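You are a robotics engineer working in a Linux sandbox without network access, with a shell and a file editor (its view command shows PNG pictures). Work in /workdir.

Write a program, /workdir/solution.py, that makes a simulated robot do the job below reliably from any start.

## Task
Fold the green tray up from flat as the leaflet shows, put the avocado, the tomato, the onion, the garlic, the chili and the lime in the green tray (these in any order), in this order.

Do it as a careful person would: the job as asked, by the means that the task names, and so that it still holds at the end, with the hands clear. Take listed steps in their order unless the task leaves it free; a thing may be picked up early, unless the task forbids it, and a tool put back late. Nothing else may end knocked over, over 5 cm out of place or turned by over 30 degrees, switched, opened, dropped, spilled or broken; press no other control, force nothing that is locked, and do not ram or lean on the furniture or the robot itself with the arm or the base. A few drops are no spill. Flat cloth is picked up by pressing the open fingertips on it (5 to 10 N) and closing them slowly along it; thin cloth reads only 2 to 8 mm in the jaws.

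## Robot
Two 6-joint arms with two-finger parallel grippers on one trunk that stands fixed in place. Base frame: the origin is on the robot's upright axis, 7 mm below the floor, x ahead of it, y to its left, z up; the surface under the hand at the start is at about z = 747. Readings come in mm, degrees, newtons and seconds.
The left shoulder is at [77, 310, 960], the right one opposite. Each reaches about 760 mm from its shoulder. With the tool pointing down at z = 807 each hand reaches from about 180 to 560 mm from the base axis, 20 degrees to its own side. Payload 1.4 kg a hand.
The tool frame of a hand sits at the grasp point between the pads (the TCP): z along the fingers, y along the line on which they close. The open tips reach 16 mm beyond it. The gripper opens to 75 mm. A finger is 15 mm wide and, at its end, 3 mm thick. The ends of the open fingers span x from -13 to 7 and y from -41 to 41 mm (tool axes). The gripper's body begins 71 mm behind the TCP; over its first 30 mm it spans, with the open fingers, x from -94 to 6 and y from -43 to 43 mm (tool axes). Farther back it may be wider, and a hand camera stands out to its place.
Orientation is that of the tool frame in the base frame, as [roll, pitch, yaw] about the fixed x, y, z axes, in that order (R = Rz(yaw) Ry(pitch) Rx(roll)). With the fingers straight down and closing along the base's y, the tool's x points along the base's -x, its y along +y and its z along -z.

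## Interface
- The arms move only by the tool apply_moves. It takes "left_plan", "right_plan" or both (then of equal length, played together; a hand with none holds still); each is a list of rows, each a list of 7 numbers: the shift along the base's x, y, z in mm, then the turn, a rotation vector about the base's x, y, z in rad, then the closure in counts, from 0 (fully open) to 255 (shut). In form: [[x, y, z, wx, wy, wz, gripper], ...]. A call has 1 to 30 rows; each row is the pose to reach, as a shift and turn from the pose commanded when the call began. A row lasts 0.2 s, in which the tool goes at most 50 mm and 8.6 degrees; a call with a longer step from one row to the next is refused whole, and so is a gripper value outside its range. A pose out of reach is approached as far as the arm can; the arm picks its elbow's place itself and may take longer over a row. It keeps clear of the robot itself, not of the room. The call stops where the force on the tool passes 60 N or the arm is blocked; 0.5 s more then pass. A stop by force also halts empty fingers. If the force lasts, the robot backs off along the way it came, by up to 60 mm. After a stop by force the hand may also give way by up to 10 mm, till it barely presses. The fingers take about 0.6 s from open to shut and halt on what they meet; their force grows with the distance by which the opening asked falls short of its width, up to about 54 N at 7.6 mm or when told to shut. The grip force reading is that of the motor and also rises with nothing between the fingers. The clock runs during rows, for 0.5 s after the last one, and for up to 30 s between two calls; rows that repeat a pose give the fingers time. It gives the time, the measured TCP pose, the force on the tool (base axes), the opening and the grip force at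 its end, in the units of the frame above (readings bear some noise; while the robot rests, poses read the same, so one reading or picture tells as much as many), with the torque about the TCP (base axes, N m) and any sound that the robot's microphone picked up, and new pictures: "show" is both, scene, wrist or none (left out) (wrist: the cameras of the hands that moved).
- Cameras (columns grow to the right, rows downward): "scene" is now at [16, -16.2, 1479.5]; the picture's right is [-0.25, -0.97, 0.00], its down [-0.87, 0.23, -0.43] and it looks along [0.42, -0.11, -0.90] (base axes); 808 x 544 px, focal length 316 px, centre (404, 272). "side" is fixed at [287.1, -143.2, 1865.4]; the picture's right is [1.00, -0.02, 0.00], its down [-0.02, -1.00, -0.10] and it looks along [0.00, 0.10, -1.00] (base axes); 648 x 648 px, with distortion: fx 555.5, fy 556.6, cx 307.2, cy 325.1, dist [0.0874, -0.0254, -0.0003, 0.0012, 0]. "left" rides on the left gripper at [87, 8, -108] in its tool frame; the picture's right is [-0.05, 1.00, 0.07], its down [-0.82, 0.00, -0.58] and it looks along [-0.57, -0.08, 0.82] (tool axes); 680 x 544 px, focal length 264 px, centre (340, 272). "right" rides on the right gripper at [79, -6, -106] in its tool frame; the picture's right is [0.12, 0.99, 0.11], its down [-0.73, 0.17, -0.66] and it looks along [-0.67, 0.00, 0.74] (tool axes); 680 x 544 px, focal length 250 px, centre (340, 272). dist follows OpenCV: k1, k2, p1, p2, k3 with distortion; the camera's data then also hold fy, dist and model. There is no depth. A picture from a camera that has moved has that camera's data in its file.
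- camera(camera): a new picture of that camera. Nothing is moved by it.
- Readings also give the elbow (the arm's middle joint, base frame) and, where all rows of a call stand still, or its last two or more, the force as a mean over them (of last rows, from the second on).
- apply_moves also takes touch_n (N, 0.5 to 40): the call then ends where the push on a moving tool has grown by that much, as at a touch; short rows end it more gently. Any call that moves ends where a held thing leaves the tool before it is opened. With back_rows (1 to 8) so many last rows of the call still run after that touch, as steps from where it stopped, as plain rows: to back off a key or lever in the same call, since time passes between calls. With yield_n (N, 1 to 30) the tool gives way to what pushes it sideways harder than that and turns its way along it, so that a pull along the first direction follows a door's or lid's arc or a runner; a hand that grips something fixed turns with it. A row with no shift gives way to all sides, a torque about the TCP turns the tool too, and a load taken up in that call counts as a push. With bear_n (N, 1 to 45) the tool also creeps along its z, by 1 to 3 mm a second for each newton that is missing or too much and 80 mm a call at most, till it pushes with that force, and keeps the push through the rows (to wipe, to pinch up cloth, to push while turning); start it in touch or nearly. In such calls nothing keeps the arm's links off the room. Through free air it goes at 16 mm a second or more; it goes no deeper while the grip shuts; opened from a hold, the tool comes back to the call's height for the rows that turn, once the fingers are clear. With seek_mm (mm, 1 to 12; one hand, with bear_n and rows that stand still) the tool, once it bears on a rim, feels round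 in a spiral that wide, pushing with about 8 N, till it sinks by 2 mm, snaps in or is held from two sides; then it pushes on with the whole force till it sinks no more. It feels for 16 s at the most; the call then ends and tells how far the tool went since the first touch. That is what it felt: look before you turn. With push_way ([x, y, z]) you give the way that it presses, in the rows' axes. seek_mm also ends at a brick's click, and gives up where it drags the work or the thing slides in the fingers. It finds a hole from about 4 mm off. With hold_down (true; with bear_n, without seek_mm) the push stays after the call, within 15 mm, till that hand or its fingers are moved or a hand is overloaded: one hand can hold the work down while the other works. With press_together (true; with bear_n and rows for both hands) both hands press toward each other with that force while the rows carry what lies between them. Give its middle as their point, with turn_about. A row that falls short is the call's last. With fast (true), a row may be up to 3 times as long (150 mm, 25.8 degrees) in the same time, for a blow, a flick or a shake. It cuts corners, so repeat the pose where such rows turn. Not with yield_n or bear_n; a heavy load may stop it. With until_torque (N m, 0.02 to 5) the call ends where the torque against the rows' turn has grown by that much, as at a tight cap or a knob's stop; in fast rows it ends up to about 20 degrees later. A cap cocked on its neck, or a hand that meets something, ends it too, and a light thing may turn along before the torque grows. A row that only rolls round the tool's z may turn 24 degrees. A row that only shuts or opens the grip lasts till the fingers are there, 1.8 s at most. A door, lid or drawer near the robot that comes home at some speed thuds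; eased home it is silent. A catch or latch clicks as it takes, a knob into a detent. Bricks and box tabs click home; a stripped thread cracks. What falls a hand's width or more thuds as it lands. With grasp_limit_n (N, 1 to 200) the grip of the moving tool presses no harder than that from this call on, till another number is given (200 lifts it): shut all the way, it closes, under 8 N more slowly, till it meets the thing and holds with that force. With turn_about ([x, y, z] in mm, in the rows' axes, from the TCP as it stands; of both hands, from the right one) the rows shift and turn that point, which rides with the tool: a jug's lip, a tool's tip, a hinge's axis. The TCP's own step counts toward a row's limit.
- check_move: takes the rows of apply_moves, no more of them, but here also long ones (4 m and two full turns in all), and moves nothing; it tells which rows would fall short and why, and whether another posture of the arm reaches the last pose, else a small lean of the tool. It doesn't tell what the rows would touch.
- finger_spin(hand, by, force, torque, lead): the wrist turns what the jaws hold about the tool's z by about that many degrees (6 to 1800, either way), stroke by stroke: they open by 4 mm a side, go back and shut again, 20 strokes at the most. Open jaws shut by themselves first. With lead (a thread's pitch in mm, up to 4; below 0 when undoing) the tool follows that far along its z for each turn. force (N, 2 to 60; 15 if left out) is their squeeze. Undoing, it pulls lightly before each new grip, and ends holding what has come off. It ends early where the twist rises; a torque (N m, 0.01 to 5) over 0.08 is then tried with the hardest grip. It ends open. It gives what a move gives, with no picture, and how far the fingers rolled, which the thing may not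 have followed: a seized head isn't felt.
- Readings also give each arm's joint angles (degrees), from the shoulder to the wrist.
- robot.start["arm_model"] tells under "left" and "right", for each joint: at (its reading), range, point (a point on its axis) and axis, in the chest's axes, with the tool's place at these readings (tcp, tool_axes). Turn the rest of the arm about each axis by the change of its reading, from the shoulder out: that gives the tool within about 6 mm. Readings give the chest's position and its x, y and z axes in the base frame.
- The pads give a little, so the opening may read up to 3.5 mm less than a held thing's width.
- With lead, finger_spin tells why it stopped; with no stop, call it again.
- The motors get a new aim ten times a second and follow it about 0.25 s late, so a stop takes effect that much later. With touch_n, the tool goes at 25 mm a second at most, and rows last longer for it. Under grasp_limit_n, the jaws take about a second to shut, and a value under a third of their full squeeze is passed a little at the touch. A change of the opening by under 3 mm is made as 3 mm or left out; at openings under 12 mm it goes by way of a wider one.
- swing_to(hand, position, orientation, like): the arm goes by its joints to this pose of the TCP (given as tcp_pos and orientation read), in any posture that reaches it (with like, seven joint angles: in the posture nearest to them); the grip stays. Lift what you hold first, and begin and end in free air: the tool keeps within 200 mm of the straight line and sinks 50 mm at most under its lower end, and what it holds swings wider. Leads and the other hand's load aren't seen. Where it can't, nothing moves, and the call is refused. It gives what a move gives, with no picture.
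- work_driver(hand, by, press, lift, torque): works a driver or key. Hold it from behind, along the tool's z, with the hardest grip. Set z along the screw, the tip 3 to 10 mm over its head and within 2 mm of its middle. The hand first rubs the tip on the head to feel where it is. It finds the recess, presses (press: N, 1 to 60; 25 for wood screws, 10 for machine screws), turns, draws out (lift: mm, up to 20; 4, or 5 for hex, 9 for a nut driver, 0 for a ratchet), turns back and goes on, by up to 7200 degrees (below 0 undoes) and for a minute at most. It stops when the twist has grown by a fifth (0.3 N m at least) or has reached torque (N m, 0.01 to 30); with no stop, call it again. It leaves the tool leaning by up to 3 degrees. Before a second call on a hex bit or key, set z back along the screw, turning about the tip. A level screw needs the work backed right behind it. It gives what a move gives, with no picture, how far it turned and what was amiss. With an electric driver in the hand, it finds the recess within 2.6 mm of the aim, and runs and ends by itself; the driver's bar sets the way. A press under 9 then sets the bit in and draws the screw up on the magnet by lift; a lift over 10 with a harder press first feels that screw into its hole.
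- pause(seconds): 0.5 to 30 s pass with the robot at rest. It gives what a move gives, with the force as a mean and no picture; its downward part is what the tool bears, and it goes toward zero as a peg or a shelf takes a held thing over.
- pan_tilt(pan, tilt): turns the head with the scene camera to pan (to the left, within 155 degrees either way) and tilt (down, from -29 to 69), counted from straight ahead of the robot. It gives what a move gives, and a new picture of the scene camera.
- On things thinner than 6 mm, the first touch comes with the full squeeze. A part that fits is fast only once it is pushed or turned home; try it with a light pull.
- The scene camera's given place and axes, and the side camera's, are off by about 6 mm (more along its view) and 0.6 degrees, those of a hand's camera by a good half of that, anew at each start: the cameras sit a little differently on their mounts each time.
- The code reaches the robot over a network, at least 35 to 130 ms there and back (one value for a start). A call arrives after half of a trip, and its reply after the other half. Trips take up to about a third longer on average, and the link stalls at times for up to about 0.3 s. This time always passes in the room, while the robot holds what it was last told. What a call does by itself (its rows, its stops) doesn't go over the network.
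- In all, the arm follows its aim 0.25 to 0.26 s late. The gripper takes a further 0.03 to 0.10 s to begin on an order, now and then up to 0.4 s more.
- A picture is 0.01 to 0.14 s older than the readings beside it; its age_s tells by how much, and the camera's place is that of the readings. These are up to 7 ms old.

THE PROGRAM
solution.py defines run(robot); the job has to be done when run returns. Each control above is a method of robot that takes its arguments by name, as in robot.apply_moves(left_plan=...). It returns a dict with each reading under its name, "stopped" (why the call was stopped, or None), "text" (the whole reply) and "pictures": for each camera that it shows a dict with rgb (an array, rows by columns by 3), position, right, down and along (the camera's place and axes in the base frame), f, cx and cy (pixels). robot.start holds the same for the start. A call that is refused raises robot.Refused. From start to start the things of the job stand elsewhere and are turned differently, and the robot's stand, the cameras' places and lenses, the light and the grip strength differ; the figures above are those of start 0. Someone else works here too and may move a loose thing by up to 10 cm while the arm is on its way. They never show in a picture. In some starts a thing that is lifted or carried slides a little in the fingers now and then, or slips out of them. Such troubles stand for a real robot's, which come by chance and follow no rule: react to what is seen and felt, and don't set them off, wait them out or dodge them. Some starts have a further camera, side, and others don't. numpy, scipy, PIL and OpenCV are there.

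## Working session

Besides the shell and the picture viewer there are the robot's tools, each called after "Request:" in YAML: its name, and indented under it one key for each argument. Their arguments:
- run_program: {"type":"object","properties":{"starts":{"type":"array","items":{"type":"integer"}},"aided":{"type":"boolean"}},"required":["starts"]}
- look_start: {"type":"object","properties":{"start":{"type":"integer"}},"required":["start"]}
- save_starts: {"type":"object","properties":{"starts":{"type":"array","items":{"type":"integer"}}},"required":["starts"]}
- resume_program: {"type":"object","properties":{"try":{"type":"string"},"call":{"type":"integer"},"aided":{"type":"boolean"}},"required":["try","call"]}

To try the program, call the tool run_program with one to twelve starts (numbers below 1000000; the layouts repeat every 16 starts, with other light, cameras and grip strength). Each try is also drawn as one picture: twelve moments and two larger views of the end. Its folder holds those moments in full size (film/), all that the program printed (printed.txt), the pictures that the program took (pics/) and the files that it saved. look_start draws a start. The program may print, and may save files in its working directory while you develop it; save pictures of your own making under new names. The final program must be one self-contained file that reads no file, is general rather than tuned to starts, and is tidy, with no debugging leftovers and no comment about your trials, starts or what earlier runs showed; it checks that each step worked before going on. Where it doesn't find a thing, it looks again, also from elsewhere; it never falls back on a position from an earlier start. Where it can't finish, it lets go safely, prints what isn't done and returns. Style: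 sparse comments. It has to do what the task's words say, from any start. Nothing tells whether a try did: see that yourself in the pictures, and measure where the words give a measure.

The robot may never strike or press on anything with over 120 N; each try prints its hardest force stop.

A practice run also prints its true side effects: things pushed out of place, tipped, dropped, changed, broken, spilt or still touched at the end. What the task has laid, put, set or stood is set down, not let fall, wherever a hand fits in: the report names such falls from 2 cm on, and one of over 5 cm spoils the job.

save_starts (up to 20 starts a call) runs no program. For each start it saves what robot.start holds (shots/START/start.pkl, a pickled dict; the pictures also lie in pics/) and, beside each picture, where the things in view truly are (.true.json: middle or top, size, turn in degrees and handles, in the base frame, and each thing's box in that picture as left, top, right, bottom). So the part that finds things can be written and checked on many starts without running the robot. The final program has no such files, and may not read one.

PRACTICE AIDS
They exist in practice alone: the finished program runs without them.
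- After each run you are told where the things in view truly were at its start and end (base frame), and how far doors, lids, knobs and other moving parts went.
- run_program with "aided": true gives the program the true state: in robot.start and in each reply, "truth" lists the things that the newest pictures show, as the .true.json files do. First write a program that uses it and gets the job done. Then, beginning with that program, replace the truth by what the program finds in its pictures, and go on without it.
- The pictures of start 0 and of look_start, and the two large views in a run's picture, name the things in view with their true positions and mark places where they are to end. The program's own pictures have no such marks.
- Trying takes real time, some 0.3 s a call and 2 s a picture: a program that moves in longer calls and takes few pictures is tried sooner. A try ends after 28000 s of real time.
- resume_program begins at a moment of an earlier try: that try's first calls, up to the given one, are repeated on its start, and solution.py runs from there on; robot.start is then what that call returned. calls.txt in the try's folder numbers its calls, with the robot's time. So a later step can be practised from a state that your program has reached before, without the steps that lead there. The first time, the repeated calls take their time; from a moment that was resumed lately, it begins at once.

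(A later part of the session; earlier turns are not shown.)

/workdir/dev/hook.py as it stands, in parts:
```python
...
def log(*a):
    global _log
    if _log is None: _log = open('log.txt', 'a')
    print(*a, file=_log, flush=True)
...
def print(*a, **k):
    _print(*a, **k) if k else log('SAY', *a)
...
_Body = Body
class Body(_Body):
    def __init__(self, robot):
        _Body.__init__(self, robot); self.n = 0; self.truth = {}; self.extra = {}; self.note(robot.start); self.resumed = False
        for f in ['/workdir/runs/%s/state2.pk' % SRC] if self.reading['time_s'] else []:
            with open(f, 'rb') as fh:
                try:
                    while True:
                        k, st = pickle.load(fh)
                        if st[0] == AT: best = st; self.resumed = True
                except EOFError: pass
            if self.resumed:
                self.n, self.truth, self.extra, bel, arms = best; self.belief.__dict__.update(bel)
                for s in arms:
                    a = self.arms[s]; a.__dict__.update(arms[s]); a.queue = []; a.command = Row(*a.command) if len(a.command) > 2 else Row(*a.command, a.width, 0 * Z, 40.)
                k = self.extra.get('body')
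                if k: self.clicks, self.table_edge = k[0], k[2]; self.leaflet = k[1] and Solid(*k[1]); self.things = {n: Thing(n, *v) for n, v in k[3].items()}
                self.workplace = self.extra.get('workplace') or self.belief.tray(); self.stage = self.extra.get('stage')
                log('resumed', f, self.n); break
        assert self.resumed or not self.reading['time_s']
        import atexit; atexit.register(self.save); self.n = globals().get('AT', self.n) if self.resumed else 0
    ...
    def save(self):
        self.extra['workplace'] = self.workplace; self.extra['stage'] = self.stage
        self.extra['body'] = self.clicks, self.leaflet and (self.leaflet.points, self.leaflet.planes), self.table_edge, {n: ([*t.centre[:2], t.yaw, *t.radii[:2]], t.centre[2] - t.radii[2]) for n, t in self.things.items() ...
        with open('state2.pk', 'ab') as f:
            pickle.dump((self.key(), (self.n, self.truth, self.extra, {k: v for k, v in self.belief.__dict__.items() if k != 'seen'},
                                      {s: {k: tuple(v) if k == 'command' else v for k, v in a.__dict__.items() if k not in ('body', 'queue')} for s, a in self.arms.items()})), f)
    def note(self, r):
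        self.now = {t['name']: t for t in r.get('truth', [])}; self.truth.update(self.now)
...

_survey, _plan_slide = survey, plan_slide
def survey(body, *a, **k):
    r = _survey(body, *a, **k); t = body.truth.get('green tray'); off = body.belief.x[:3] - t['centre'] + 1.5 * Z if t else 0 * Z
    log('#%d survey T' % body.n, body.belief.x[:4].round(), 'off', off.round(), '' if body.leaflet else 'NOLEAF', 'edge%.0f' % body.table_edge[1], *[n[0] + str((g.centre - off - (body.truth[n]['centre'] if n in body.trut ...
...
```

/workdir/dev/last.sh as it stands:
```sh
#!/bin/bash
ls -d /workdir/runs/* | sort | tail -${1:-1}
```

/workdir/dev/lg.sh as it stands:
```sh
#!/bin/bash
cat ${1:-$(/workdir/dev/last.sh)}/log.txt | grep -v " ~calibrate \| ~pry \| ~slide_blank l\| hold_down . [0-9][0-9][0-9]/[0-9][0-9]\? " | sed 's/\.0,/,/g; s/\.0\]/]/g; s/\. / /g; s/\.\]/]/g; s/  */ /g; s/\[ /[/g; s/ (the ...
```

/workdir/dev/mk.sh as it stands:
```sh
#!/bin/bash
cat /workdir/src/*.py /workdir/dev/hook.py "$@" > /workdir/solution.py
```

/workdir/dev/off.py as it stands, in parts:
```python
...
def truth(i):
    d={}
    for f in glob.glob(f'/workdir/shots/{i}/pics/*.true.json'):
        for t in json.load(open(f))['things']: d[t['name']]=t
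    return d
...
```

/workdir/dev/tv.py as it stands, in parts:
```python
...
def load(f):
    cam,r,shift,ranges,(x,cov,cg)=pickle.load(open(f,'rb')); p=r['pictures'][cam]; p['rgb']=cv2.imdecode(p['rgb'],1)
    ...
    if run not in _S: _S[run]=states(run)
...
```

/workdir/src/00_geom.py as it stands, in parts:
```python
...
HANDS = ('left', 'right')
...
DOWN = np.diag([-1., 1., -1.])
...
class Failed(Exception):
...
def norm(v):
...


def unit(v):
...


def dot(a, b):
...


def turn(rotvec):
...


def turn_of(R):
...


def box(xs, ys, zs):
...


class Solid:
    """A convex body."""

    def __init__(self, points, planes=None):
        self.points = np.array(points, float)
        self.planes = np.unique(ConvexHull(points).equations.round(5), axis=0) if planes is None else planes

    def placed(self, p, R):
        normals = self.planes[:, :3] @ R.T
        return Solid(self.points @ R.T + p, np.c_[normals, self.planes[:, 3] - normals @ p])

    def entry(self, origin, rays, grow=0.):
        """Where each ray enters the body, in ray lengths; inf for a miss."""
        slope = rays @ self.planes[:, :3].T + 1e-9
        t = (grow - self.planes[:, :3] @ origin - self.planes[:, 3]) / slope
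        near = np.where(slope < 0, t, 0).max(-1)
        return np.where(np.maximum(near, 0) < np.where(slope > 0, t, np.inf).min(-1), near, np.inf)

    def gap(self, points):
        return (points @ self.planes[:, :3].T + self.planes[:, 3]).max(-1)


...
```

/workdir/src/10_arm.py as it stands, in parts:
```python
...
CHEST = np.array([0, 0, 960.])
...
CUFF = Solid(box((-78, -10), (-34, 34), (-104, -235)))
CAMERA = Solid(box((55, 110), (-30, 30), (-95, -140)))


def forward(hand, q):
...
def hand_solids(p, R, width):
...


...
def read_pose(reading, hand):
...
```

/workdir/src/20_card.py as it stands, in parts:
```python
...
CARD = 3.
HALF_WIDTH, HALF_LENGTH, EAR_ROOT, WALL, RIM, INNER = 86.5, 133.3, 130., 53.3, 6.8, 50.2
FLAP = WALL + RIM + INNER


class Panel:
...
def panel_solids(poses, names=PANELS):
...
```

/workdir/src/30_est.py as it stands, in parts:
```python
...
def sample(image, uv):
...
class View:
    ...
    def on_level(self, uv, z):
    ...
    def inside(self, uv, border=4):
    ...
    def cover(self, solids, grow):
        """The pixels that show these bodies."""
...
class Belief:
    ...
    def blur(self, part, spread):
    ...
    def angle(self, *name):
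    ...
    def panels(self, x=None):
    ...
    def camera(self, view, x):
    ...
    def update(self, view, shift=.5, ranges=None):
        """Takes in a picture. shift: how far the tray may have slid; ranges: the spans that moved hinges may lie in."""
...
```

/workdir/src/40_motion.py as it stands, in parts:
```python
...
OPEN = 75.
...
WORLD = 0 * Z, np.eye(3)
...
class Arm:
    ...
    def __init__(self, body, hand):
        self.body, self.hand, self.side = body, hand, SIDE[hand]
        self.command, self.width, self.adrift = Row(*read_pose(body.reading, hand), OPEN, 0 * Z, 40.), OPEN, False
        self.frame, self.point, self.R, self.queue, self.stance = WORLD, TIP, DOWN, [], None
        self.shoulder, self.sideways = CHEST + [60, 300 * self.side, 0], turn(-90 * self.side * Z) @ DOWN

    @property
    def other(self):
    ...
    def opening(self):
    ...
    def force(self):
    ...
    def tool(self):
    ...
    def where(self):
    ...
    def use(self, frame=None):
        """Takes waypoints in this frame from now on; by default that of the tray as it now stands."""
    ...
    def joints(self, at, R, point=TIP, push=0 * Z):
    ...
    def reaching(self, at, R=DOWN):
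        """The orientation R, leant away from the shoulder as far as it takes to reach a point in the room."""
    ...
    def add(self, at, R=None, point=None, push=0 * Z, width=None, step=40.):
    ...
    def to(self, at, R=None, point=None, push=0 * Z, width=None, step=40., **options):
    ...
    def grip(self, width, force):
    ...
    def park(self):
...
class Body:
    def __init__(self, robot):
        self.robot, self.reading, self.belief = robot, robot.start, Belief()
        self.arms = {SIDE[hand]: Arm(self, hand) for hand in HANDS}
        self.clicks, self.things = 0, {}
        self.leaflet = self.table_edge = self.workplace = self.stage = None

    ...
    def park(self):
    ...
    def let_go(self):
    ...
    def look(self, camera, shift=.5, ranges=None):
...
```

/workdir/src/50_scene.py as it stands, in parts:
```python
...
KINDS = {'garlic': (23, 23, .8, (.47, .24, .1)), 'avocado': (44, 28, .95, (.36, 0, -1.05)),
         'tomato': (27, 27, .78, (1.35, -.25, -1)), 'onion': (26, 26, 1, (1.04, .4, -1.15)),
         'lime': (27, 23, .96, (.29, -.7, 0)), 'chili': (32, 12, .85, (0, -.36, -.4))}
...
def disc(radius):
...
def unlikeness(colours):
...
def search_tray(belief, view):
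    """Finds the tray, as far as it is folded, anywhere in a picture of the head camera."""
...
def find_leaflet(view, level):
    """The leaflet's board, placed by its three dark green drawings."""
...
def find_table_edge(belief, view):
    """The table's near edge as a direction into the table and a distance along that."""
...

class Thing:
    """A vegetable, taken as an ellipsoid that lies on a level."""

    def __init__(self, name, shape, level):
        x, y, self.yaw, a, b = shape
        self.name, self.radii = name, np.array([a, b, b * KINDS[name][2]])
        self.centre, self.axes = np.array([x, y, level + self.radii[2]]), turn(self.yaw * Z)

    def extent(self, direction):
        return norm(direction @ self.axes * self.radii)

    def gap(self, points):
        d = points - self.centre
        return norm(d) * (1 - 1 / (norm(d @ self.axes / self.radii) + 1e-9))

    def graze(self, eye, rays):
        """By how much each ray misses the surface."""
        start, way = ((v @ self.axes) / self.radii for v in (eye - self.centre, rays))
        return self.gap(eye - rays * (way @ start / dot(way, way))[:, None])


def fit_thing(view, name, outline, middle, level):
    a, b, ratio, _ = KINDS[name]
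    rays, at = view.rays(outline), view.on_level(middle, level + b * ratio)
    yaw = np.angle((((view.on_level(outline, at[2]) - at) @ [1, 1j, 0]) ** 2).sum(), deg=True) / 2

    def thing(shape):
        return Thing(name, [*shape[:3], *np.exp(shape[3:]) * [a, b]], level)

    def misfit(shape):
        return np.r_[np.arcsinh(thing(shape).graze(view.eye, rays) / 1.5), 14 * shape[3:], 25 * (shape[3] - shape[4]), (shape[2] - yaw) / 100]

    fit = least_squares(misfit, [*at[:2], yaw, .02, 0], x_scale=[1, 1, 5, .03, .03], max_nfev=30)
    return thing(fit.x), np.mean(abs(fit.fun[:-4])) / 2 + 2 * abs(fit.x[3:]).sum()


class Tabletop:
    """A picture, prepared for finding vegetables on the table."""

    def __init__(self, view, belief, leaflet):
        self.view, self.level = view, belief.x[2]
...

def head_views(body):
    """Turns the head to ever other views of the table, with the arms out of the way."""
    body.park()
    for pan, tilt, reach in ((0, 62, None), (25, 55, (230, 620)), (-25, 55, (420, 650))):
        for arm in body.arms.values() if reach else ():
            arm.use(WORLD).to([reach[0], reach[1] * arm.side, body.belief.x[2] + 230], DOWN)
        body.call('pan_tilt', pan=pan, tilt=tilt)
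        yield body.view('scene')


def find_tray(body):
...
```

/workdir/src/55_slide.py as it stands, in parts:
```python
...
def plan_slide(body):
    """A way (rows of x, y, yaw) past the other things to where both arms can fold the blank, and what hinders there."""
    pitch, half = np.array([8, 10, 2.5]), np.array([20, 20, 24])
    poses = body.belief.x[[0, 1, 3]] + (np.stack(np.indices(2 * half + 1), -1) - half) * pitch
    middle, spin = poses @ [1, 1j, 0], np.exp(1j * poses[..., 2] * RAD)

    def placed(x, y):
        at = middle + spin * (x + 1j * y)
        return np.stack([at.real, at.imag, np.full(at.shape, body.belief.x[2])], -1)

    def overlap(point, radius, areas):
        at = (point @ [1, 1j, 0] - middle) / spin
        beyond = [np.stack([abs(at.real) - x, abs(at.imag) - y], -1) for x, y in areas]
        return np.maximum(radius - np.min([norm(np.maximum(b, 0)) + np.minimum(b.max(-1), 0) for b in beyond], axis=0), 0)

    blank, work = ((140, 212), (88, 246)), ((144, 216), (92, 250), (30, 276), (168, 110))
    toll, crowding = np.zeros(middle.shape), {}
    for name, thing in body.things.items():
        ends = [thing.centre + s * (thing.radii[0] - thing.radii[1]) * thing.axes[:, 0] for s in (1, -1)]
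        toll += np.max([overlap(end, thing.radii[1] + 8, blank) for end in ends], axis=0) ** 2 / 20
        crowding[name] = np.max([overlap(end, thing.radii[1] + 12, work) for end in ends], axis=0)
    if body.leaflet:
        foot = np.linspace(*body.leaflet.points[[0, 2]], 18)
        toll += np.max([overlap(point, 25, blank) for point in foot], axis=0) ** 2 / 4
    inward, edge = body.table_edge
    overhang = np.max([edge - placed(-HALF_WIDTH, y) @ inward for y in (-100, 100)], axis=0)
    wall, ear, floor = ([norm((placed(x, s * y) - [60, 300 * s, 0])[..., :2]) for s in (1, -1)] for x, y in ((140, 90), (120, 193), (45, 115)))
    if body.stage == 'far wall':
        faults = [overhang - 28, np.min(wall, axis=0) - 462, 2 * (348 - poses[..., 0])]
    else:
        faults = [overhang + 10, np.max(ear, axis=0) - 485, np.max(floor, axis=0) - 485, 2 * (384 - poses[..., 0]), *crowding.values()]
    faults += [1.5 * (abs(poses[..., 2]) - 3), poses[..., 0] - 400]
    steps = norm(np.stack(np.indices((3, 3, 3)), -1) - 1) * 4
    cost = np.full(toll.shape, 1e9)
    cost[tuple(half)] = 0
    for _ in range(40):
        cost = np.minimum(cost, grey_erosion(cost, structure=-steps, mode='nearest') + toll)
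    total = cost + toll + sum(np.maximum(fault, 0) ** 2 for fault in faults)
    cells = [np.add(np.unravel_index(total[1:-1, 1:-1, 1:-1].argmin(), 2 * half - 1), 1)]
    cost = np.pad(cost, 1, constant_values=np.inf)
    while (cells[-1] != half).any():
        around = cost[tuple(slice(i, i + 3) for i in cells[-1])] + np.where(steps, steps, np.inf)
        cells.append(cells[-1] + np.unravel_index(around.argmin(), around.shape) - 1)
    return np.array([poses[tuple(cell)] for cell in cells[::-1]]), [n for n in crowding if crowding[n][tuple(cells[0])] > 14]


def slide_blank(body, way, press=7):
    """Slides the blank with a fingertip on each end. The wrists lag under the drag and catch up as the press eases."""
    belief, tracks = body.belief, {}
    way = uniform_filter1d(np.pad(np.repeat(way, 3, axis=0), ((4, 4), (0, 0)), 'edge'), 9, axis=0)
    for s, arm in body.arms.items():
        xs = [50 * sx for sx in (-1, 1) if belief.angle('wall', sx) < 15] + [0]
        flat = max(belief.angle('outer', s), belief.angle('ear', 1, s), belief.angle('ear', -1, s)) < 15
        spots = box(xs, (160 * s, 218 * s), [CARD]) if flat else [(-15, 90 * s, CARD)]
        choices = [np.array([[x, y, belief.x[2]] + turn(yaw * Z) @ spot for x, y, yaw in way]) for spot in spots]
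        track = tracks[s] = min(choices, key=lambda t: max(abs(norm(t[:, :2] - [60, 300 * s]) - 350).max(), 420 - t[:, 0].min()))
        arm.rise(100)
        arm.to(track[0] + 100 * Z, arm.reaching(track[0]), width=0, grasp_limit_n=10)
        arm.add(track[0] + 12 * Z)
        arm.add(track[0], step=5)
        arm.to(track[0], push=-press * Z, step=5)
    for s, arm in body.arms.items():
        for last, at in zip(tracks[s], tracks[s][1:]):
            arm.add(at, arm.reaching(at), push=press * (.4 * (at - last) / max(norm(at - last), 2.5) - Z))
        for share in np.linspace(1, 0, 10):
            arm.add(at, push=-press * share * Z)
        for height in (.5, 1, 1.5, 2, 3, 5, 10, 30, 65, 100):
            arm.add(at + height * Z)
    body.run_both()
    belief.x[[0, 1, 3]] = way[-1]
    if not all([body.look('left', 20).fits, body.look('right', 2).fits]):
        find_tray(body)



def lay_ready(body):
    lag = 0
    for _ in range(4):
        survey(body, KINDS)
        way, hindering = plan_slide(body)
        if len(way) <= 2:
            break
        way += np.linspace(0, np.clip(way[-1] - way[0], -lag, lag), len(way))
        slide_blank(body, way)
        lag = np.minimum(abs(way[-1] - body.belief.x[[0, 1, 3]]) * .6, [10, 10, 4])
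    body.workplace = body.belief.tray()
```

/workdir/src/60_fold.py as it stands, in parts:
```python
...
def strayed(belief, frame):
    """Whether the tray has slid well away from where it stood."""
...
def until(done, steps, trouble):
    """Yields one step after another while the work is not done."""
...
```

View /workdir/view/a.png

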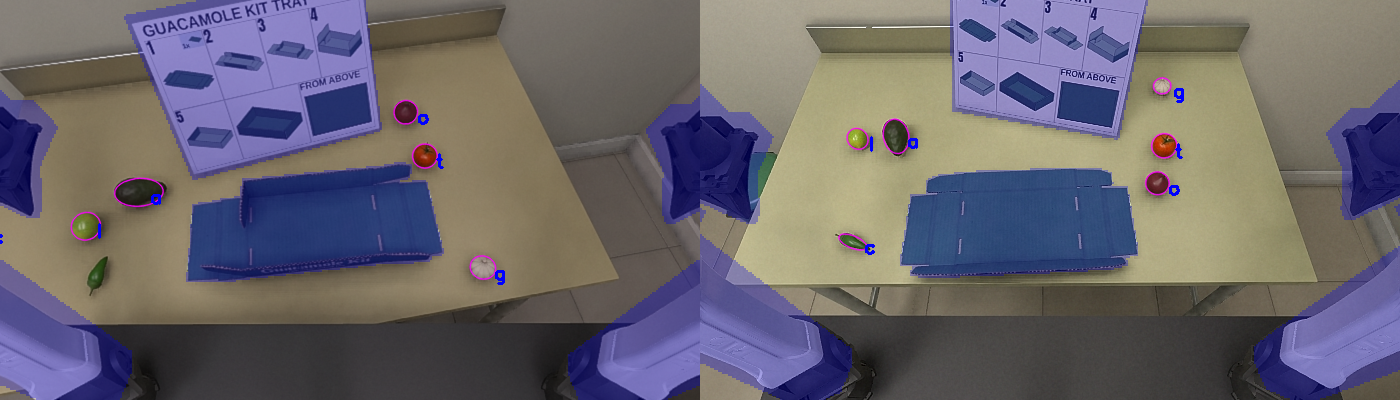

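```bash
cd /workdir && cat > dev/e44.py <<'E'
SRC,AT='083_start10',301
def run(robot):
    body=Body(robot); arm=body.arms[-1]; body.park(); lev=body.belief.x[2]; arm.use(WORLD)
    for d,lean,spin in ((690,62,0),(690,62,30),(690,62,-30),(690,62,60),(690,75,90),(690,75,-90)):
        out=unit([690,-120,0]); at=arm.shoulder+d*out; at[2]=lev
        R=turn(lean*np.cross(out,Z))@turn((np.degrees(np.arctan2(out[1],out[0]))+spin)*Z)@DOWN
        arm.to(at+90*Z,R,0*Z,width=0,grasp_limit_n=200); arm.to(at+60*Z,step=10)
        out=[]
        for h in range(48,-1,-6):
            arm.to(at+h*Z,step=6); out.append('%d:%.0f/%.0f'%(h,arm.where()[2]-lev,arm.force()[2]))
            if arm.force()[2]>7: break
        p,Rr=arm.tool(); log(lean,spin,*out[-5:],[round(s.points[:,2].min()-lev) for s in hand_solids(p,Rr,0)])
        arm.to(at+90*Z)
    body.park()
E
dev/mk.sh dev/e44.py
```

```text
(no output)
```

Request:
resume_program:
  try: "083_start10"
  call: 301
  aided: true

```text
start 10: the program ran to its end; ended at 631 s after 68 calls; force stops 0; side effects: none; picture: runs/086_start10/film.png
truly, at the start (base frame, mm): green tray middle [402.0, 30.0, 750.0], turned 86.0 degrees; avocado middle [606.0, 376.0, 776.0], turned -167.0 degrees; green tray inside top [398.0, 30.0, 751.0], turned 86.0 degrees; tomato middle [584.0, -265.0, 771.0], turned -143.0 degrees; onion middle [479.0, -236.0, 776.0], turned -64.0 degrees; garlic middle [785.0, -288.0, 770.0], turned -114.0 degrees; chili middle [340.0, 423.0, 759.0], turned 67.0 degrees; lime middle [604.0, 471.0, 769.0], turned 18.0 degrees; green tray left inner wall middle [387.0, -189.0, 750.0], turned to 0.0 degrees (shut 90.0, open 0.0); green tray left wall top middle [389.0, -160.0,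 750.0], turned to 0.0 degrees (shut 90.0, open 0.0); green tray left back ear middle [279.0, -132.0, 750.0], turned to 0.0 degrees (shut 90.0, open 0.0); green tray left outer wall middle [391.0, -130.0, 750.0], turned to 0.0 degrees (shut 90.0, open 0.0); green tray right back ear middle [302.0, 206.0, 750.0], turned to 0.0 degrees (shut 90.0, open 0.0); green tray right inner wall middle [417.0, 248.0, 750.0], turned to 0.0 degrees (shut 90.0, open 0.0); green tray right wall top middle [415.0, 219.0, 750.0], turned to 0.0 degrees (shut 90.0, open 0.0); green tray left front ear middle [502.0, -147.0, 750.0], turned to 0.0 degrees (shut 90.0, open 0.0)
truly, at the end (base frame, mm): green tray middle [377.0, 61.0, 750.0], turned 94.0 degrees; avocado middle [606.0, 376.0, 776.0], turned -167.0 degrees; green tray inside top [373.0, 60.0, 751.0], turned 94.0 degrees; tomato middle [584.0, -265.0, 771.0], turned -143.0 degrees; onion middle [479.0, -236.0, 776.0], turned -64.0 degrees; garlic middle [785.0, -288.0, 770.0], turned -114.0 degrees; chili middle [340.0, 423.0, 759.0], turned 67.0 degrees; lime middle [604.0, 471.0, 769.0], turned 18.0 degrees; green tray right wall top middle [367.0, 191.0, 803.0], turned to 89.7 degrees (shut 90.0, open 0.0); green tray right back ear middle [320.0, 187.0, 776.0], turned to 89.7 degrees (shut 90.0, open 0.0); green tray right outer wall middle [367.0, 194.0, 777.0], turned to 89.5 degrees (shut 90.0, open 0.0); green tray right inner wall middle [367.0, 187.0, 777.0], turned to 89.6 degrees (shut 90.0, open 0.0); green tray right front ear middle [415.0, 194.0, 776.0], turned to 89.7 degrees (shut 90.0, open 0.0); green tray left wall top middle [387.0, -69.0, 803.0], turned to 89.3 degrees (shut 90.0, open 0.0); green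 tray left back ear middle [339.0, -73.0, 776.0], turned to 89.7 degrees (shut 90.0, open 0.0)
truly, parts that move: green tray left inner wall turns from 90 (shut) to 0 (open) degrees: 0 at the start, 0 to 111.5 on the way, 89.9 at the end; green tray left wall top turns from 90 (shut) to 0 (open) degrees: 0 at the start, 0 to 98.6 on the way, 89.3 at the end; green tray left back ear turns from 90 (shut) to 0 (open) degrees: 0 at the start, -17.7 to 153.6 on the way, 89.7 at the end; green tray left outer wall turns from 90 (shut) to 0 (open) degrees: 0 at the start, 0 to 90 on the way, 89.5 at the end; green tray right back ear turns from 90 (shut) to 0 (open) degrees: 0 at the start, -17.7 to 156.2 on the way, 89.7 at the end; green tray right inner wall turns from 90 (shut) to 0 (open) degrees: 0 at the start, 0 to 110.4 on the way, 89.6 at the end; green tray right wall top turns from 90 (shut) to 0 (open) degrees: 0 at the start, 0 to 98.8 on the way, 89.7 at the end; green tray left front ear turns from 90 (shut) to 0 (open) degrees: 0 at the start, -13.1 to 159.2 on the way, 89.7 at the end
```

```bash
cd /workdir && dev/lg.sh
```

```text
resumed /workdir/runs/083_start10/state2.pk 301
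62 0 42:43/1 36:37/1 30:31/2 24:29/6 18:34/17 [22, 22, 58, 91, -19]
62 30 30:31/1 24:24/0 18:19/0 12:17/6 6:18/10 [4, 6, 22, 58, -35]
62 -30 36:37/1 30:32/1 24:25/0 18:23/6 12:25/11 [13, 11, 29, 65, -28]
62 60 24:25/2 18:20/1 12:13/2 6:8/2 0:8/4 [-5, -2, 0, 33, -21]
75 90 24:26/2 18:19/2 12:21/4 6:24/6 0:26/8 [13, 23, -5, 11, 11]
75 -90 30:31/1 24:26/0 18:20/3 12:22/5 6:27/7 [24, 14, -4, 13, 18]
```

```bash
cd /workdir && python3 - <<'E'
p='src/00_geom.py'; s=open(p).read()
s=s.replace("""class Solid:
""","""BALL = unit(np.array([v for v in box(*[range(-2, 3)] * 3) if max(map(abs, v)) == 2]))


class Solid:
""")
open(p,'w').write(s)

p='src/50_scene.py'; s=open(p).read()
a=s.index("class Thing:"); b=s.index("def head_views")
s=s[:a]+'''class Thing:
    """A vegetable, taken as an ellipsoid."""

    def __init__(self, name, centre, axes, radii, doubt=0.):
        self.name, self.centre, self.axes, self.radii, self.doubt = name, centre, axes, radii, doubt

    def placed(self, p, R):
        return Thing(self.name, p + R @ self.centre, R @ self.axes, self.radii)

    def seen_from(self, p, R):
        return self.placed(-p @ R, R.T)

    def extent(self, direction):
        return norm(direction @ self.axes * self.radii)

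    def surface(self):
        return self.centre + BALL * self.radii @ self.axes.T

    def gap(self, points):
        d = points - self.centre
        return norm(d) * (1 - 1 / (norm(d @ self.axes / self.radii) + 1e-9))

    def graze(self, eye, rays):
        """By how much each ray misses the surface."""
        start, way = ((v @ self.axes) / self.radii for v in (eye - self.centre, rays))
        return self.gap(eye - rays * (way @ start / dot(way, way))[:, None])


def fit_thing(view, name, outline, middle, level):
    a, b, ratio, _ = KINDS[name]
    rays, at = view.rays(outline), view.on_level(middle, level + b * ratio)
    yaw = np.angle((((view.on_level(outline, at[2]) - at) @ [1, 1j, 0]) ** 2).sum(), deg=True) / 2

    def thing(shape):
        radii = np.exp(shape[[3, 4, 4]]) * [a, b, b * ratio]
        return Thing(name, np.array([*shape[:2], level + radii[2]]), turn(shape[2] * Z), radii)

    def misfit(shape):
        return np.r_[np.arcsinh(thing(shape).graze(view.eye, rays) / 1.5), 14 * shape[3:], 25 * (shape[3] - shape[4]), (shape[2] - yaw) / 100]

    fit = least_squares(misfit, [*at[:2], yaw, .02, 0], x_scale=[1, 1, 5, .03, .03], max_nfev=30)
    found = thing(fit.x)
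    found.doubt = np.mean(abs(fit.fun[:-4])) / 2 + 2 * abs(fit.x[3:]).sum()
    return found


def in_tray(belief, points, margin=0):
    origin, axes = belief.tray()
    return (abs((points - origin) @ axes)[..., :2] < INSIDE - margin).all(-1)


class Tabletop:
    """A picture, prepared for finding vegetables on the table and in the folded tray."""

    def __init__(self, view, belief, leaflet):
        self.view, self.level = view, belief.x[2]
        uv = np.stack(np.meshgrid(*map(np.arange, view.size)), -1)
        card, self.hidden = view.cover(panel_solids(belief.panels()), 3), view.cover(view.robot + [leaflet] * bool(leaflet), 5)
        self.colour = view.colour - np.float32([*view.card[:2], 0])
        self.grain = 3 if view.name in HANDS else 1
        table = self.table_colour(view.on_level(uv[::4, ::4], self.level) - belief.x[:3], ~(card | self.hidden)[::4, ::4])
        tray = in_tray(belief, view.on_level(uv, self.level + WALL), 3) & (belief.x[belief.FOLD].min() > 45)
        change = np.where(tray[..., None], self.colour * np.float32([1, 1, 0]), self.colour - table)
        self.hidden |= card & ~tray
        self.colour = np.maximum(self.colour - table * np.float32(Z), np.float32([-9, -.8, -1.3]))
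        self.bare = norm(cv2.blur(change, (3, 3)) * [1, 1, .3]) < .12
        self.bold = norm(change * [1, 1, .3]) > .21
        unlike = unlikeness(cv2.GaussianBlur(self.colour, (0, 0), self.grain))
        pale = (cv2.blur(change @ np.float32([0, 1.4, .6]), (3, 3)) > .07) & (change[..., 2] > -.5)
        pale = np.where(tray, self.bold & (unlike.argmin(-1) == 0), pale)
        self.masks = [pale, self.bold] + [self.bold & (unlike[..., 1:].argmin(-1) == k) & ~(pale & tray) for k in range(5)]

    def table_colour(self, spots, plain):
        """The colour that the bare table would have at each pixel."""
        small = self.colour[::4, ::4]
        plain = plain & (abs(spots[..., 0] - 150) < 450) & (abs(spots[..., 1]) < 800)
        sure = plain & (abs(spots[..., 0] - 180) < 280) & (abs(spots[..., 1]) < 520)
        table = usual = np.median(small[sure] if sure.sum() > 300 else small.reshape(-1, 3), axis=0)
        for tolerance, span in ((.1, 4), (.06, 2.5)):
            weights = (plain & (norm((small - table) * [1, 1, .35]) < tolerance)).astype(np.float32)[..., None]
            sums = cv2.GaussianBlur(np.dstack([(small - usual) * weights, weights]), (0, 0), span * (1 + self.grain))
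            table = usual + sums[..., :3] / (sums[..., 3:] + .01)
        return cv2.resize(table, tuple(self.view.size))

    def outlines(self):
        """The outlines of whatever stands out, both whole and split by colour."""
        for mask in self.masks:
            core = (mask & ~self.hidden).astype(np.uint8)
            core = cv2.morphologyEx(cv2.morphologyEx(core, cv2.MORPH_CLOSE, disc(self.grain)), cv2.MORPH_OPEN, disc(self.grain))
            core |= cv2.dilate(core, disc(2)) & (mask if mask is self.masks[0] else self.bold) & ~self.hidden
            for contour in cv2.findContours(core, cv2.RETR_LIST, cv2.CHAIN_APPROX_NONE)[0]:
                yield contour[::max(1, len(contour) // 50), 0], -cv2.contourArea(contour, oriented=True)

    def candidates(self):
        view = self.view
        for outline, area in self.outlines():
            middle = outline.mean(0)
            at, outward = view.on_level(middle, self.level + 20), unit(outline - middle)
            scale = view.f / ((at - view.eye) @ view.axes[:, 2])
            if not (200 < area / scale ** 2 < 12000 and 120 < at[0] < 950 and abs(at[1]) < 900):
                continue
            beside, ring = (tuple(np.clip(outline + r * outward + .5, 0, view.size - 1).astype(int).T[::-1]) for r in (2.5, 14 * scale))
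            free = view.inside(outline) & ~self.hidden[beside] & ~self.bold[beside]
            bare = (self.bare[ring] & ~self.hidden[ring]).sum() / max((~self.hidden[ring]).sum(), 1)
            unlike = unlikeness(np.median(sample(self.colour, (outline + middle) / 2), axis=0))
            for name, amiss in zip(KINDS, unlike):
                if free.mean() > .3 and bare > .3 and amiss < min(unlike.min() + .6, 1):
                    thing = fit_thing(view, name, (outline + .3 * outward)[free], middle, self.level)
                    thing.doubt += 1 - bare + .5 * (1 - free.mean()) + 1.5 * amiss
                    yield thing


def identify(body, view):
    """The vegetables in a picture, by name. Of two likely ones, that nearer to where it was last seen counts."""
    candidates, found = list(Tabletop(view, body.belief, body.leaflet).candidates()), {}
    for thing in candidates:
        if last := body.things.get(thing.name):
            thing.doubt += min(norm(thing.centre - last.centre) / 150, 1.2 if thing.name in body.packed else .3)
        thing.doubt += sum(norm(thing.centre - spot) < 40 for spot in body.empty_spots)
    for thing in sorted(candidates, key=lambda t: t.doubt):
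        if thing.doubt < 2.8 and all(min(other.gap(thing.centre), thing.gap(other.centre)) > 2 for other in found.values()):
            found.setdefault(thing.name, thing)
    return found


'''+s[b:]
a=s.index("def survey")
s=s[:a]+'''def survey(body):
    """Finds the tray, the leaflet, the table's edge and the vegetables."""
    belief, found = body.belief, {}
    for view in head_views(body):
        if not belief.update(view, 3) and search_tray(belief, view):
            belief.update(view)
        body.leaflet = find_leaflet(view, belief.x[2]) or body.leaflet
        body.table_edge = body.table_edge or find_table_edge(belief, view)
        found.update({n: thing for n, thing in identify(body, view).items() if n not in found or thing.doubt < found[n].doubt})
        if body.leaflet and all(n in body.packed or n in found and found[n].doubt < 2 for n in KINDS):
            break
    body.note(found)
    body.things = {**{n: thing.placed(*belief.tray()) for n, thing in body.packed.items()}, **found}


'''
s=s.replace("""    body.note(found)
""","""    for name, thing in found.items():
        if in_tray(belief, thing.centre):
            body.packed[name] = thing.seen_from(*belief.tray())
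        else:
            body.packed.pop(name, None)
""")
open(p,'w').write(s)

p='src/20_card.py'; s=open(p).read()
s=s.replace("FLAP = WALL + RIM + INNER\n","FLAP = WALL + RIM + INNER\nINSIDE = np.array([HALF_WIDTH, HALF_LENGTH - RIM]) - CARD / 2\n")
open(p,'w').write(s)

p='src/55_slide.py'; s=open(p).read()
s=s.replace("survey(body, KINDS)","survey(body)").replace("way, hindering = plan_slide(body)","way = plan_slide(body)")
s=s.replace(", [n for n in crowding if crowding[n][tuple(cells[0])] > 14]","").replace("to where both arms can fold the blank, and what hinders there.","to where both arms can fold the blank.")
s=s.replace("np.zeros(middle.shape), {}\n    for name, thing in body.things.items():","np.zeros(middle.shape), []\n    for thing in body.things.values():").replace("crowding[name] = np.max([overlap(end, thing.radii[1] + 12, work) for end in ends], axis=0)","crowding.append(np.max([overlap(end, thing.radii[1] + 12, work) for end in ends], axis=0))").replace("*crowding.values()","*crowding")
s=s.replace("find_tray(body)\n\n\n\n","find_tray(body)\n\n\n").rstrip()+"\n\n\n"
open(p,'w').write(s)

p='src/40_motion.py'; s=open(p).read()
s=s.replace("self.clicks, self.things = 0, {}","self.clicks, self.things, self.packed, self.empty_spots = 0, {}, {}, []")
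s=s.replace("""        self.shoulder, self.sideways = CHEST + [60, 300 * self.side, 0], turn(-90 * self.side * Z) @ DOWN
""","""        self.shoulder, self.sideways = CHEST + [60, 300 * self.side, 0], turn(-90 * self.side * Z) @ DOWN
        self.lens = (body.reading['pictures'][hand]['position'] - self.command.p) @ self.command.R
""")
open(p,'w').write(s)

open('src/70_pick.py','w').write('''# ---------------------------------------------------------------- packing

SQUEEZE = {'tomato': 5, 'chili': 6, 'garlic': 8, 'lime': 8, 'onion': 10, 'avocado': 10}
CARRY = 102.  # height of a carried thing's middle
WALL_POINTS = np.array(box((-85, 85), range(-130, 131, 10), (20, 38, 55)) + box(range(-80, 81, 10), (-135, -125, 125, 135), (20, 38, 55)), float)
Hold = namedtuple('Hold', 'cost at R point width')  # point: where the thing's middle lies in the hand


def hand_shape(arm, width):
    return hand_solids(*WORLD, width)[:4] + [LENS.placed(arm.lens, np.eye(3))]


def hand_gap(shape, p, R, points):
    local = (points - p) @ R
    return min(solid.gap(local).min(initial=99) for solid in shape)


def crowded(gap, wanted):
    return max(wanted - gap, 0) ** 2 / 8


def obstacles(body, but):
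    origin, axes = body.belief.tray()
    others = [t for n, t in body.things.items() if n != but and n not in body.packed] + [t.placed(origin, axes) for t in body.packed.values()]
    return np.vstack([origin + WALL_POINTS @ axes.T] + [t.surface() for t in others])


def way_out(body, arm, hold):
    """The places and orientations by which a thing is lifted and drawn out in front of the leaflet."""
    level = body.belief.x[2]
    above = np.array([*(hold.at - 75 * hold.R[:, 2])[:2], level + CARRY])
    clear = np.array([np.clip(above[0], 330, 390), above[1], level + CARRY])
    return (above, hold.R), (clear, arm.reaching(clear))


def leaflet_gap(body, arm, hold, shape):
    if not body.leaflet:
        return np.inf
    (above, R), (clear, upright) = way_out(body, arm, hold)
    poses = [(hold.at, R)] + [(above + t * (clear - above), turn(t * turn_of(upright @ R.T)) @ R) for t in (0, .25, .5)]
    corners, hand = body.leaflet.points, np.vstack([solid.points for solid in shape]) - hold.point
    frame = np.vstack([np.linspace(corners[i], corners[i + 1], 20) for i in (0, 2)])
    return min(min(body.leaflet.gap(at + hand @ R.T).min(), hand_gap(shape, at - R @ hold.point, R, frame)) for at, R in poses)


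def plan_grasp(body, arm, thing, like=None):
    """The most upright grasp across the thing that is within reach and clear of everything else."""
    out, points, options = unit((thing.centre - arm.shoulder) * [1, 1, 0]), obstacles(body, thing.name), []
    points = points[norm(points - thing.centre) < 260]
    heading = np.degrees(np.arctan2(out[1], out[0]))
    for lean, swerve, spin in itertools.product(range(0, 70, 4), (0, 25, -25, 60, -60), range(-100, 101, 10)):
        R = turn(lean * np.cross(turn(swerve * Z) @ out, Z)) @ turn((heading + spin) * Z) @ DOWN
        askew = abs(R[:, 1] @ thing.axes[:, 0]) * (thing.radii[0] - thing.radii[1])
        change = 0 if like is None else min(norm(turn_of(R @ like.T)) / 10, 2)
        if lean or not swerve:
            options.append((lean / 5 + askew ** 2 / 4 + 25 * R[2, 1] ** 2 + (spin / 70) ** 2 + change, R))
    best = Hold(90, *[None] * 4)
    arm.use(WORLD)
    for base, R in sorted(options, key=lambda o: o[0]):
        if base >= best.cost:
            break
        if arm.joints(thing.centre, R, 8 * Z)[1] < 4:
            continue
        span = 2 * thing.extent(R[:, 1])
        for play, depth in itertools.product((26, 14), (0, 8)):
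            width = min(span + play, OPEN)
            shape, p = hand_shape(arm, width), thing.centre - depth * R[:, 2]
            p[2] = max(p[2], body.belief.x[2] + 3 - min((solid.points @ R[2]).min() for solid in shape))
            hold = Hold(0, thing.centre, R, (thing.centre - p) @ R, width)
            cost = (base + depth / 2 + crowded(width - span, 20) + crowded(-hold.point[0], -1) * 2 + crowded(-hold.point[2], -9) * 4
                    + crowded(arm.joints(p, R, 0 * Z)[1], 12) + crowded(hand_gap(shape, p, R, points), 10))
            if cost < best.cost:
                cost += crowded(leaflet_gap(body, arm, hold, shape), 25) / 2
                best = min(best, hold._replace(cost=cost), key=lambda h: h.cost)
    return best if best.at is not None else None


def plan_place(body, arm, held, width):
    """Where and how to set a held thing down, in the tray's frame. Each hand fills the tray from its own end."""
    shape, others = hand_shape(arm, width), list(body.packed.values())
    points = np.vstack([WALL_POINTS] + [t.surface() for t in others])
    spots, options = np.array(box(range(-60, 61, 6), range(-100, 101, 8), [0]), float), []
    for yaw, lean in itertools.product(range(-30, 121, 30), (0, 14, 28)):
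        R = turn(lean * np.cross(unit([3, -arm.side, 0]), Z)) @ turn(-arm.side * yaw * Z) @ DOWN
        thing = held.placed(-R @ held.centre, R)
        places = spots + (CARD + thing.extent(Z)) * Z
        gaps = [INSIDE[i] - abs(places[:, i]) - thing.extent(axis) for i, axis in enumerate((X, Y))]
        for other in others:
            away = (places - other.centre) * [1, 1, 0]
            gaps.append(norm(away) - other.extent(unit(away)) - thing.extent(unit(away)))
        costs = (np.maximum(10 - np.array(gaps), 0) ** 2).sum(0) / 8 + lean / 5 - (arm.side * places[:, 1] + abs(places[:, 0])) / 12
        options += [(cost, at, R) for cost, at in zip(costs, places)]
    best = Hold(np.inf, *[None] * 4)
    arm.use()
    for base, at, R in sorted(options, key=lambda o: o[0]):
        if base >= best.cost:
            break
        cost = base + crowded(hand_gap(shape, at - R @ held.centre, R, points), 8)
        if cost < best.cost and arm.joints(at, R, held.centre)[1] > 8:
            best = Hold(cost, at, R, held.centre, width)
    if best.at is None:
        raise Failed('the tray is out of reach')
    return best


def settle(arm, at, R, way):
    """Comes the last bit of the way to a place, making up for the joints' friction. Tells whether it got there."""
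    arm.to(at - way, R, step=15)
    if arm.to(at + np.clip(at - way - arm.where(), -4, 4), step=6, touch_n=12) and norm(arm.where() - at) > 12:
        return False
    if arm.force()[2] > 5:
        arm.to(arm.where() + 1.5 * Z, step=5)
    return True


def pick(body, arm, thing):
    """Takes a thing up after a close look at it. Returns it in the tool's frame, or None."""
    hold = plan_grasp(body, arm, thing)
    arm.use(WORLD).to(way_out(body, arm, hold)[1][0] + 30 * Z, way_out(body, arm, hold)[1][1], hold.point, width=OPEN, grasp_limit_n=200)
    for _ in range(5):
        (above, R), _ = way_out(body, arm, hold)
        arm.to(above, R, hold.point)
        body.things.update({n: t for n, t in (seen := identify(body, body.view(arm.hand))).items() if n == thing.name or t.doubt < 1.3})
        if thing.name not in seen:
            body.empty_spots.append(thing.centre)
            break
        thing = seen[thing.name]
        better = plan_grasp(body, arm, thing, hold.R)
        if not better:
            break
        hold = better
        if norm(way_out(body, arm, hold)[0][0] - above) < 14 and norm(turn_of(hold.R @ R.T)) < 25:
            arm.point, arm.width = hold.point, hold.width
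            if settle(arm, hold.at, hold.R, 50 * hold.R[:, 2]):
                arm.grip(0, SQUEEZE[thing.name])
            held = thing.seen_from(*arm.tool())
            held.centre[1] = 0
            arm.add(hold.at + 15 * Z, step=8)
            break
    for at, R in way_out(body, arm, hold):
        arm.to(at, R, step=25)
    return held if arm.width == 0 and arm.opening() > 10 else None


def place(body, arm, held):
    """Sets a held thing down on the tray's floor."""
    belief, span = body.belief, arm.opening()
    for _ in range(3):
        spot = plan_place(body, arm, held, min(span + 11, OPEN))
        arm.to([*spot.at[:2], CARRY], spot.R, spot.point, step=25)
        if arm.opening() < 10:
            return False
        if not body.look(arm.hand, 4).fits:
            find_tray(body)
        elif not strayed(belief, arm.frame):
            arm.use().point = spot.point
            if settle(arm, spot.at - Z, spot.R, (spot.at[2] - CARRY + 10) * Z):
                break
            body.packed['in the way'] = held.placed(spot.at - spot.R @ spot.point, spot.R)
            arm.to([*spot.at[:2], CARRY], step=15)
    arrived = arm.opening() > 10
    arm.grip(spot.width, SQUEEZE[held.name])
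    arm.to(spot.at - 40 * spot.R[:, 2], step=10)
    if arrived:
        body.packed[held.name] = held.placed(spot.at - spot.R @ spot.point, spot.R)
        body.things[held.name] = body.packed[held.name].placed(*belief.tray())
    return arrived


def pack_one(body, tries):
    """Packs the thing that is easiest to take."""
    choices = []
    for name, thing in body.things.items():
        arm = body.arms[1 if thing.centre[1] > 0 else -1]
        if name not in body.packed and tries[name] < 6 and (hold := plan_grasp(body, arm, thing)):
            choices.append((hold.cost + 8 * tries[name] - thing.radii[0] / 3, name, arm))
    if choices:
        _, name, arm = min(choices)
        tries[name] += 1
        if held := pick(body, arm, body.things[name]):
            place(body, arm, held)


def pack(body):
    tries = dict.fromkeys(KINDS, 0)
    survey(body)
    for _ in until(lambda: set(KINDS) <= set(body.packed), range(20), 'not everything is in the tray'):
        pack_one(body, tries)
        survey(body)


''')
p='src/10_arm.py'; s=open(p).read()
s=s.replace("CAMERA = Solid(box((55, 110), (-30, 30), (-95, -140)))\n","CAMERA = Solid(box((55, 110), (-30, 30), (-95, -140)))\nLENS = Solid(np.vstack([12 * BALL, box([-85], (-12, 12), (-30, -55))]))  # with its bracket, from the camera's place\n")
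open(p,'w').write(s)

p='dev/hook.py'; s=open(p).read()
s=s.replace("""        _Body.__init__(self, robot); self.n""","""        if robot.start['time_s']: robot.start['pictures'] = {h: {'position': 0 * Z} for h in HANDS}
        _Body.__init__(self, robot); self.n""")
s=s.replace("self.things = {n: Thing(n, *v) for n, v in k[3].items()}","self.things, self.packed = ({n: Thing(*v) for n, v in d.items()} for d in self.extra.get('things', ({}, {})))")
s=s.replace(", {n: ([*t.centre[:2], t.yaw, *t.radii[:2]], t.centre[2] - t.radii[2]) for n, t in self.things.items()}","\n        self.extra['things'] = [{n: (t.name, t.centre, t.axes, t.radii) for n, t in d.items()} for d in (self.things, self.packed)]")
s=s.replace("                log('resumed', f, self.n); break","""                for s, a in self.arms.items():
                    if 'lens' not in arms[s]: r = robot.camera(camera=a.hand); p, R = read_pose(robot.start, a.hand); a.lens = (r['pictures'][a.hand]['position'] - p) @ R; globals()['AT'] += 1
                break""")
a=s.index("_survey, _plan_slide =")
s=s[:a]+'''_survey, _plan_slide, _identify, _pick, _place, _settle = survey, plan_slide, identify, pick, place, settle
def I(v): return str(np.round(v).astype(int).tolist()).replace(' ', '')
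def err(body, g):
    t = body.truth.get('green tray'); off = body.belief.x[:3] - t['centre'] + 1.5 * Z if t else 0 * Z
    return I((g.centre - off - (body.truth[g.name]['centre'] if g.name in body.truth else 0))[:2])
def survey(body):
    _survey(body)
    log('#%d survey T' % body.n, I(body.belief.x[:4]), '' if body.leaflet else 'NOLEAF', *[(n[0].upper() if n in body.packed else n[0]) + err(body, g) + '%.1f' % g.doubt for n, g in sorted(body.things.items())])
def plan_slide(body):
    r = _plan_slide(body); log('  plan', I(r[0]), I(r[-1])); return r
def identify(body, view):
    r = _identify(body, view); n = body.extra.get('target')
    if view.name in HANDS: log('#%d ~sees' % body.n, *([err(body, r[n]), I(2 * r[n].radii), '%.1f' % r[n].doubt] if n in r else ['NOT', list(r)]))
    return r
def pick(body, arm, thing):
    body.extra['target'] = thing.name; r = _pick(body, arm, thing); log('#%d pick' % body.n, thing.name, 'w%.1f' % arm.opening(), r and I(r.centre)); return r
def place(body, arm, held):
    r = _place(body, arm, held); log('#%d place' % body.n, r); return r
def settle(arm, at, R, way):
    r = _settle(arm, at, R, way); log('#%d ~settle' % arm.body.n, I(at), 'lean%.0f yaw%.0f' % (np.degrees(np.arccos(min(-R[2, 2], 1))), np.degrees(np.arctan2(-R[0, 1], R[1, 1]))), 'w%.0f' % arm.opening(), I(arm.where() - at), 'F' + I(arm.force()), r); return r
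'''
open(p,'w').write(s)
E
cat > dev/e45.py <<'E'
SRC,AT='083_start10',301
def run(robot):
    body=Body(robot)
    try: pack(body)
    except Failed as e: log('FAILED',e)
    body.let_go()
E
dev/mk.sh dev/e45.py
cat > /tmp/t4.py <<'E'
__name__='x'; exec(open('/workdir/dev/tv.py').read())
class R: pass
for run in sorted(glob.glob('/workdir/runs/083_*')):
    f=sorted(glob.glob(run+'/view*.pk'))[-1]; B,v,leaf,edge,truth,off=load(f); B.update(v,3)
    r=R(); r.start=pickle.load(open('/workdir/shots/%s/start.pkl'%run.split('start')[1],'rb')); b=Body(r); b.belief=B; b.leaflet=leaf
    t0=time.time(); b.things=identify(b,v); print(run[14:],'%.1fs'%(time.time()-t0),end=' '); B.x[B.FOLD]=90
    for n,t in sorted(b.things.items()):
        t0=time.time(); arm=b.arms[1 if t.centre[1]>0 else -1]; h=plan_grasp(b,arm,t)
        print('|',n[0],'e%.0f d%.1f'%(norm((t.centre-off-truth[n]['centre'])[:2]),t.doubt),h and 'c%.0f L%.0f'%(h.cost,np.degrees(np.arccos(min(1,-h.R[2,2])))),'%.1fs'%(time.time()-t0),end=' ')
        s=plan_place(b,arm,t.seen_from(h.at-h.R@h.point,h.R),2*t.radii[1]+11); b.packed[n]=t.seen_from(h.at-h.R@h.point,h.R).placed(s.at-s.R@s.point,s.R); print(s.at[:2].astype(int).tolist(),end='')
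    print()
E
python3 /tmp/t4.py
```

```text
Traceback (most recent call last):
  File "/tmp/t4.py", line 1, in <module>
    __name__='x'; exec(open('/workdir/dev/tv.py').read())
                  ~~~~^^^^^^^^^^^^^^^^^^^^^^^^^^^^^^^^^^^
  File "<string>", line 2, in <module>
  File "<string>", line 3, in <module>
  File "/workdir/src/70_pick.py", line 123
    body.things.update({n: t for n, t in (seen := identify(body, body.view(arm.hand))).items() if n == thing.name or t.doubt < 1.3})
                                          ^^^^^^^^^^^^^^^^^^^^^^^^^^^^^^^^^^^^^^^^^^^
SyntaxError: assignment expression cannot be used in a comprehension iterable expression
```

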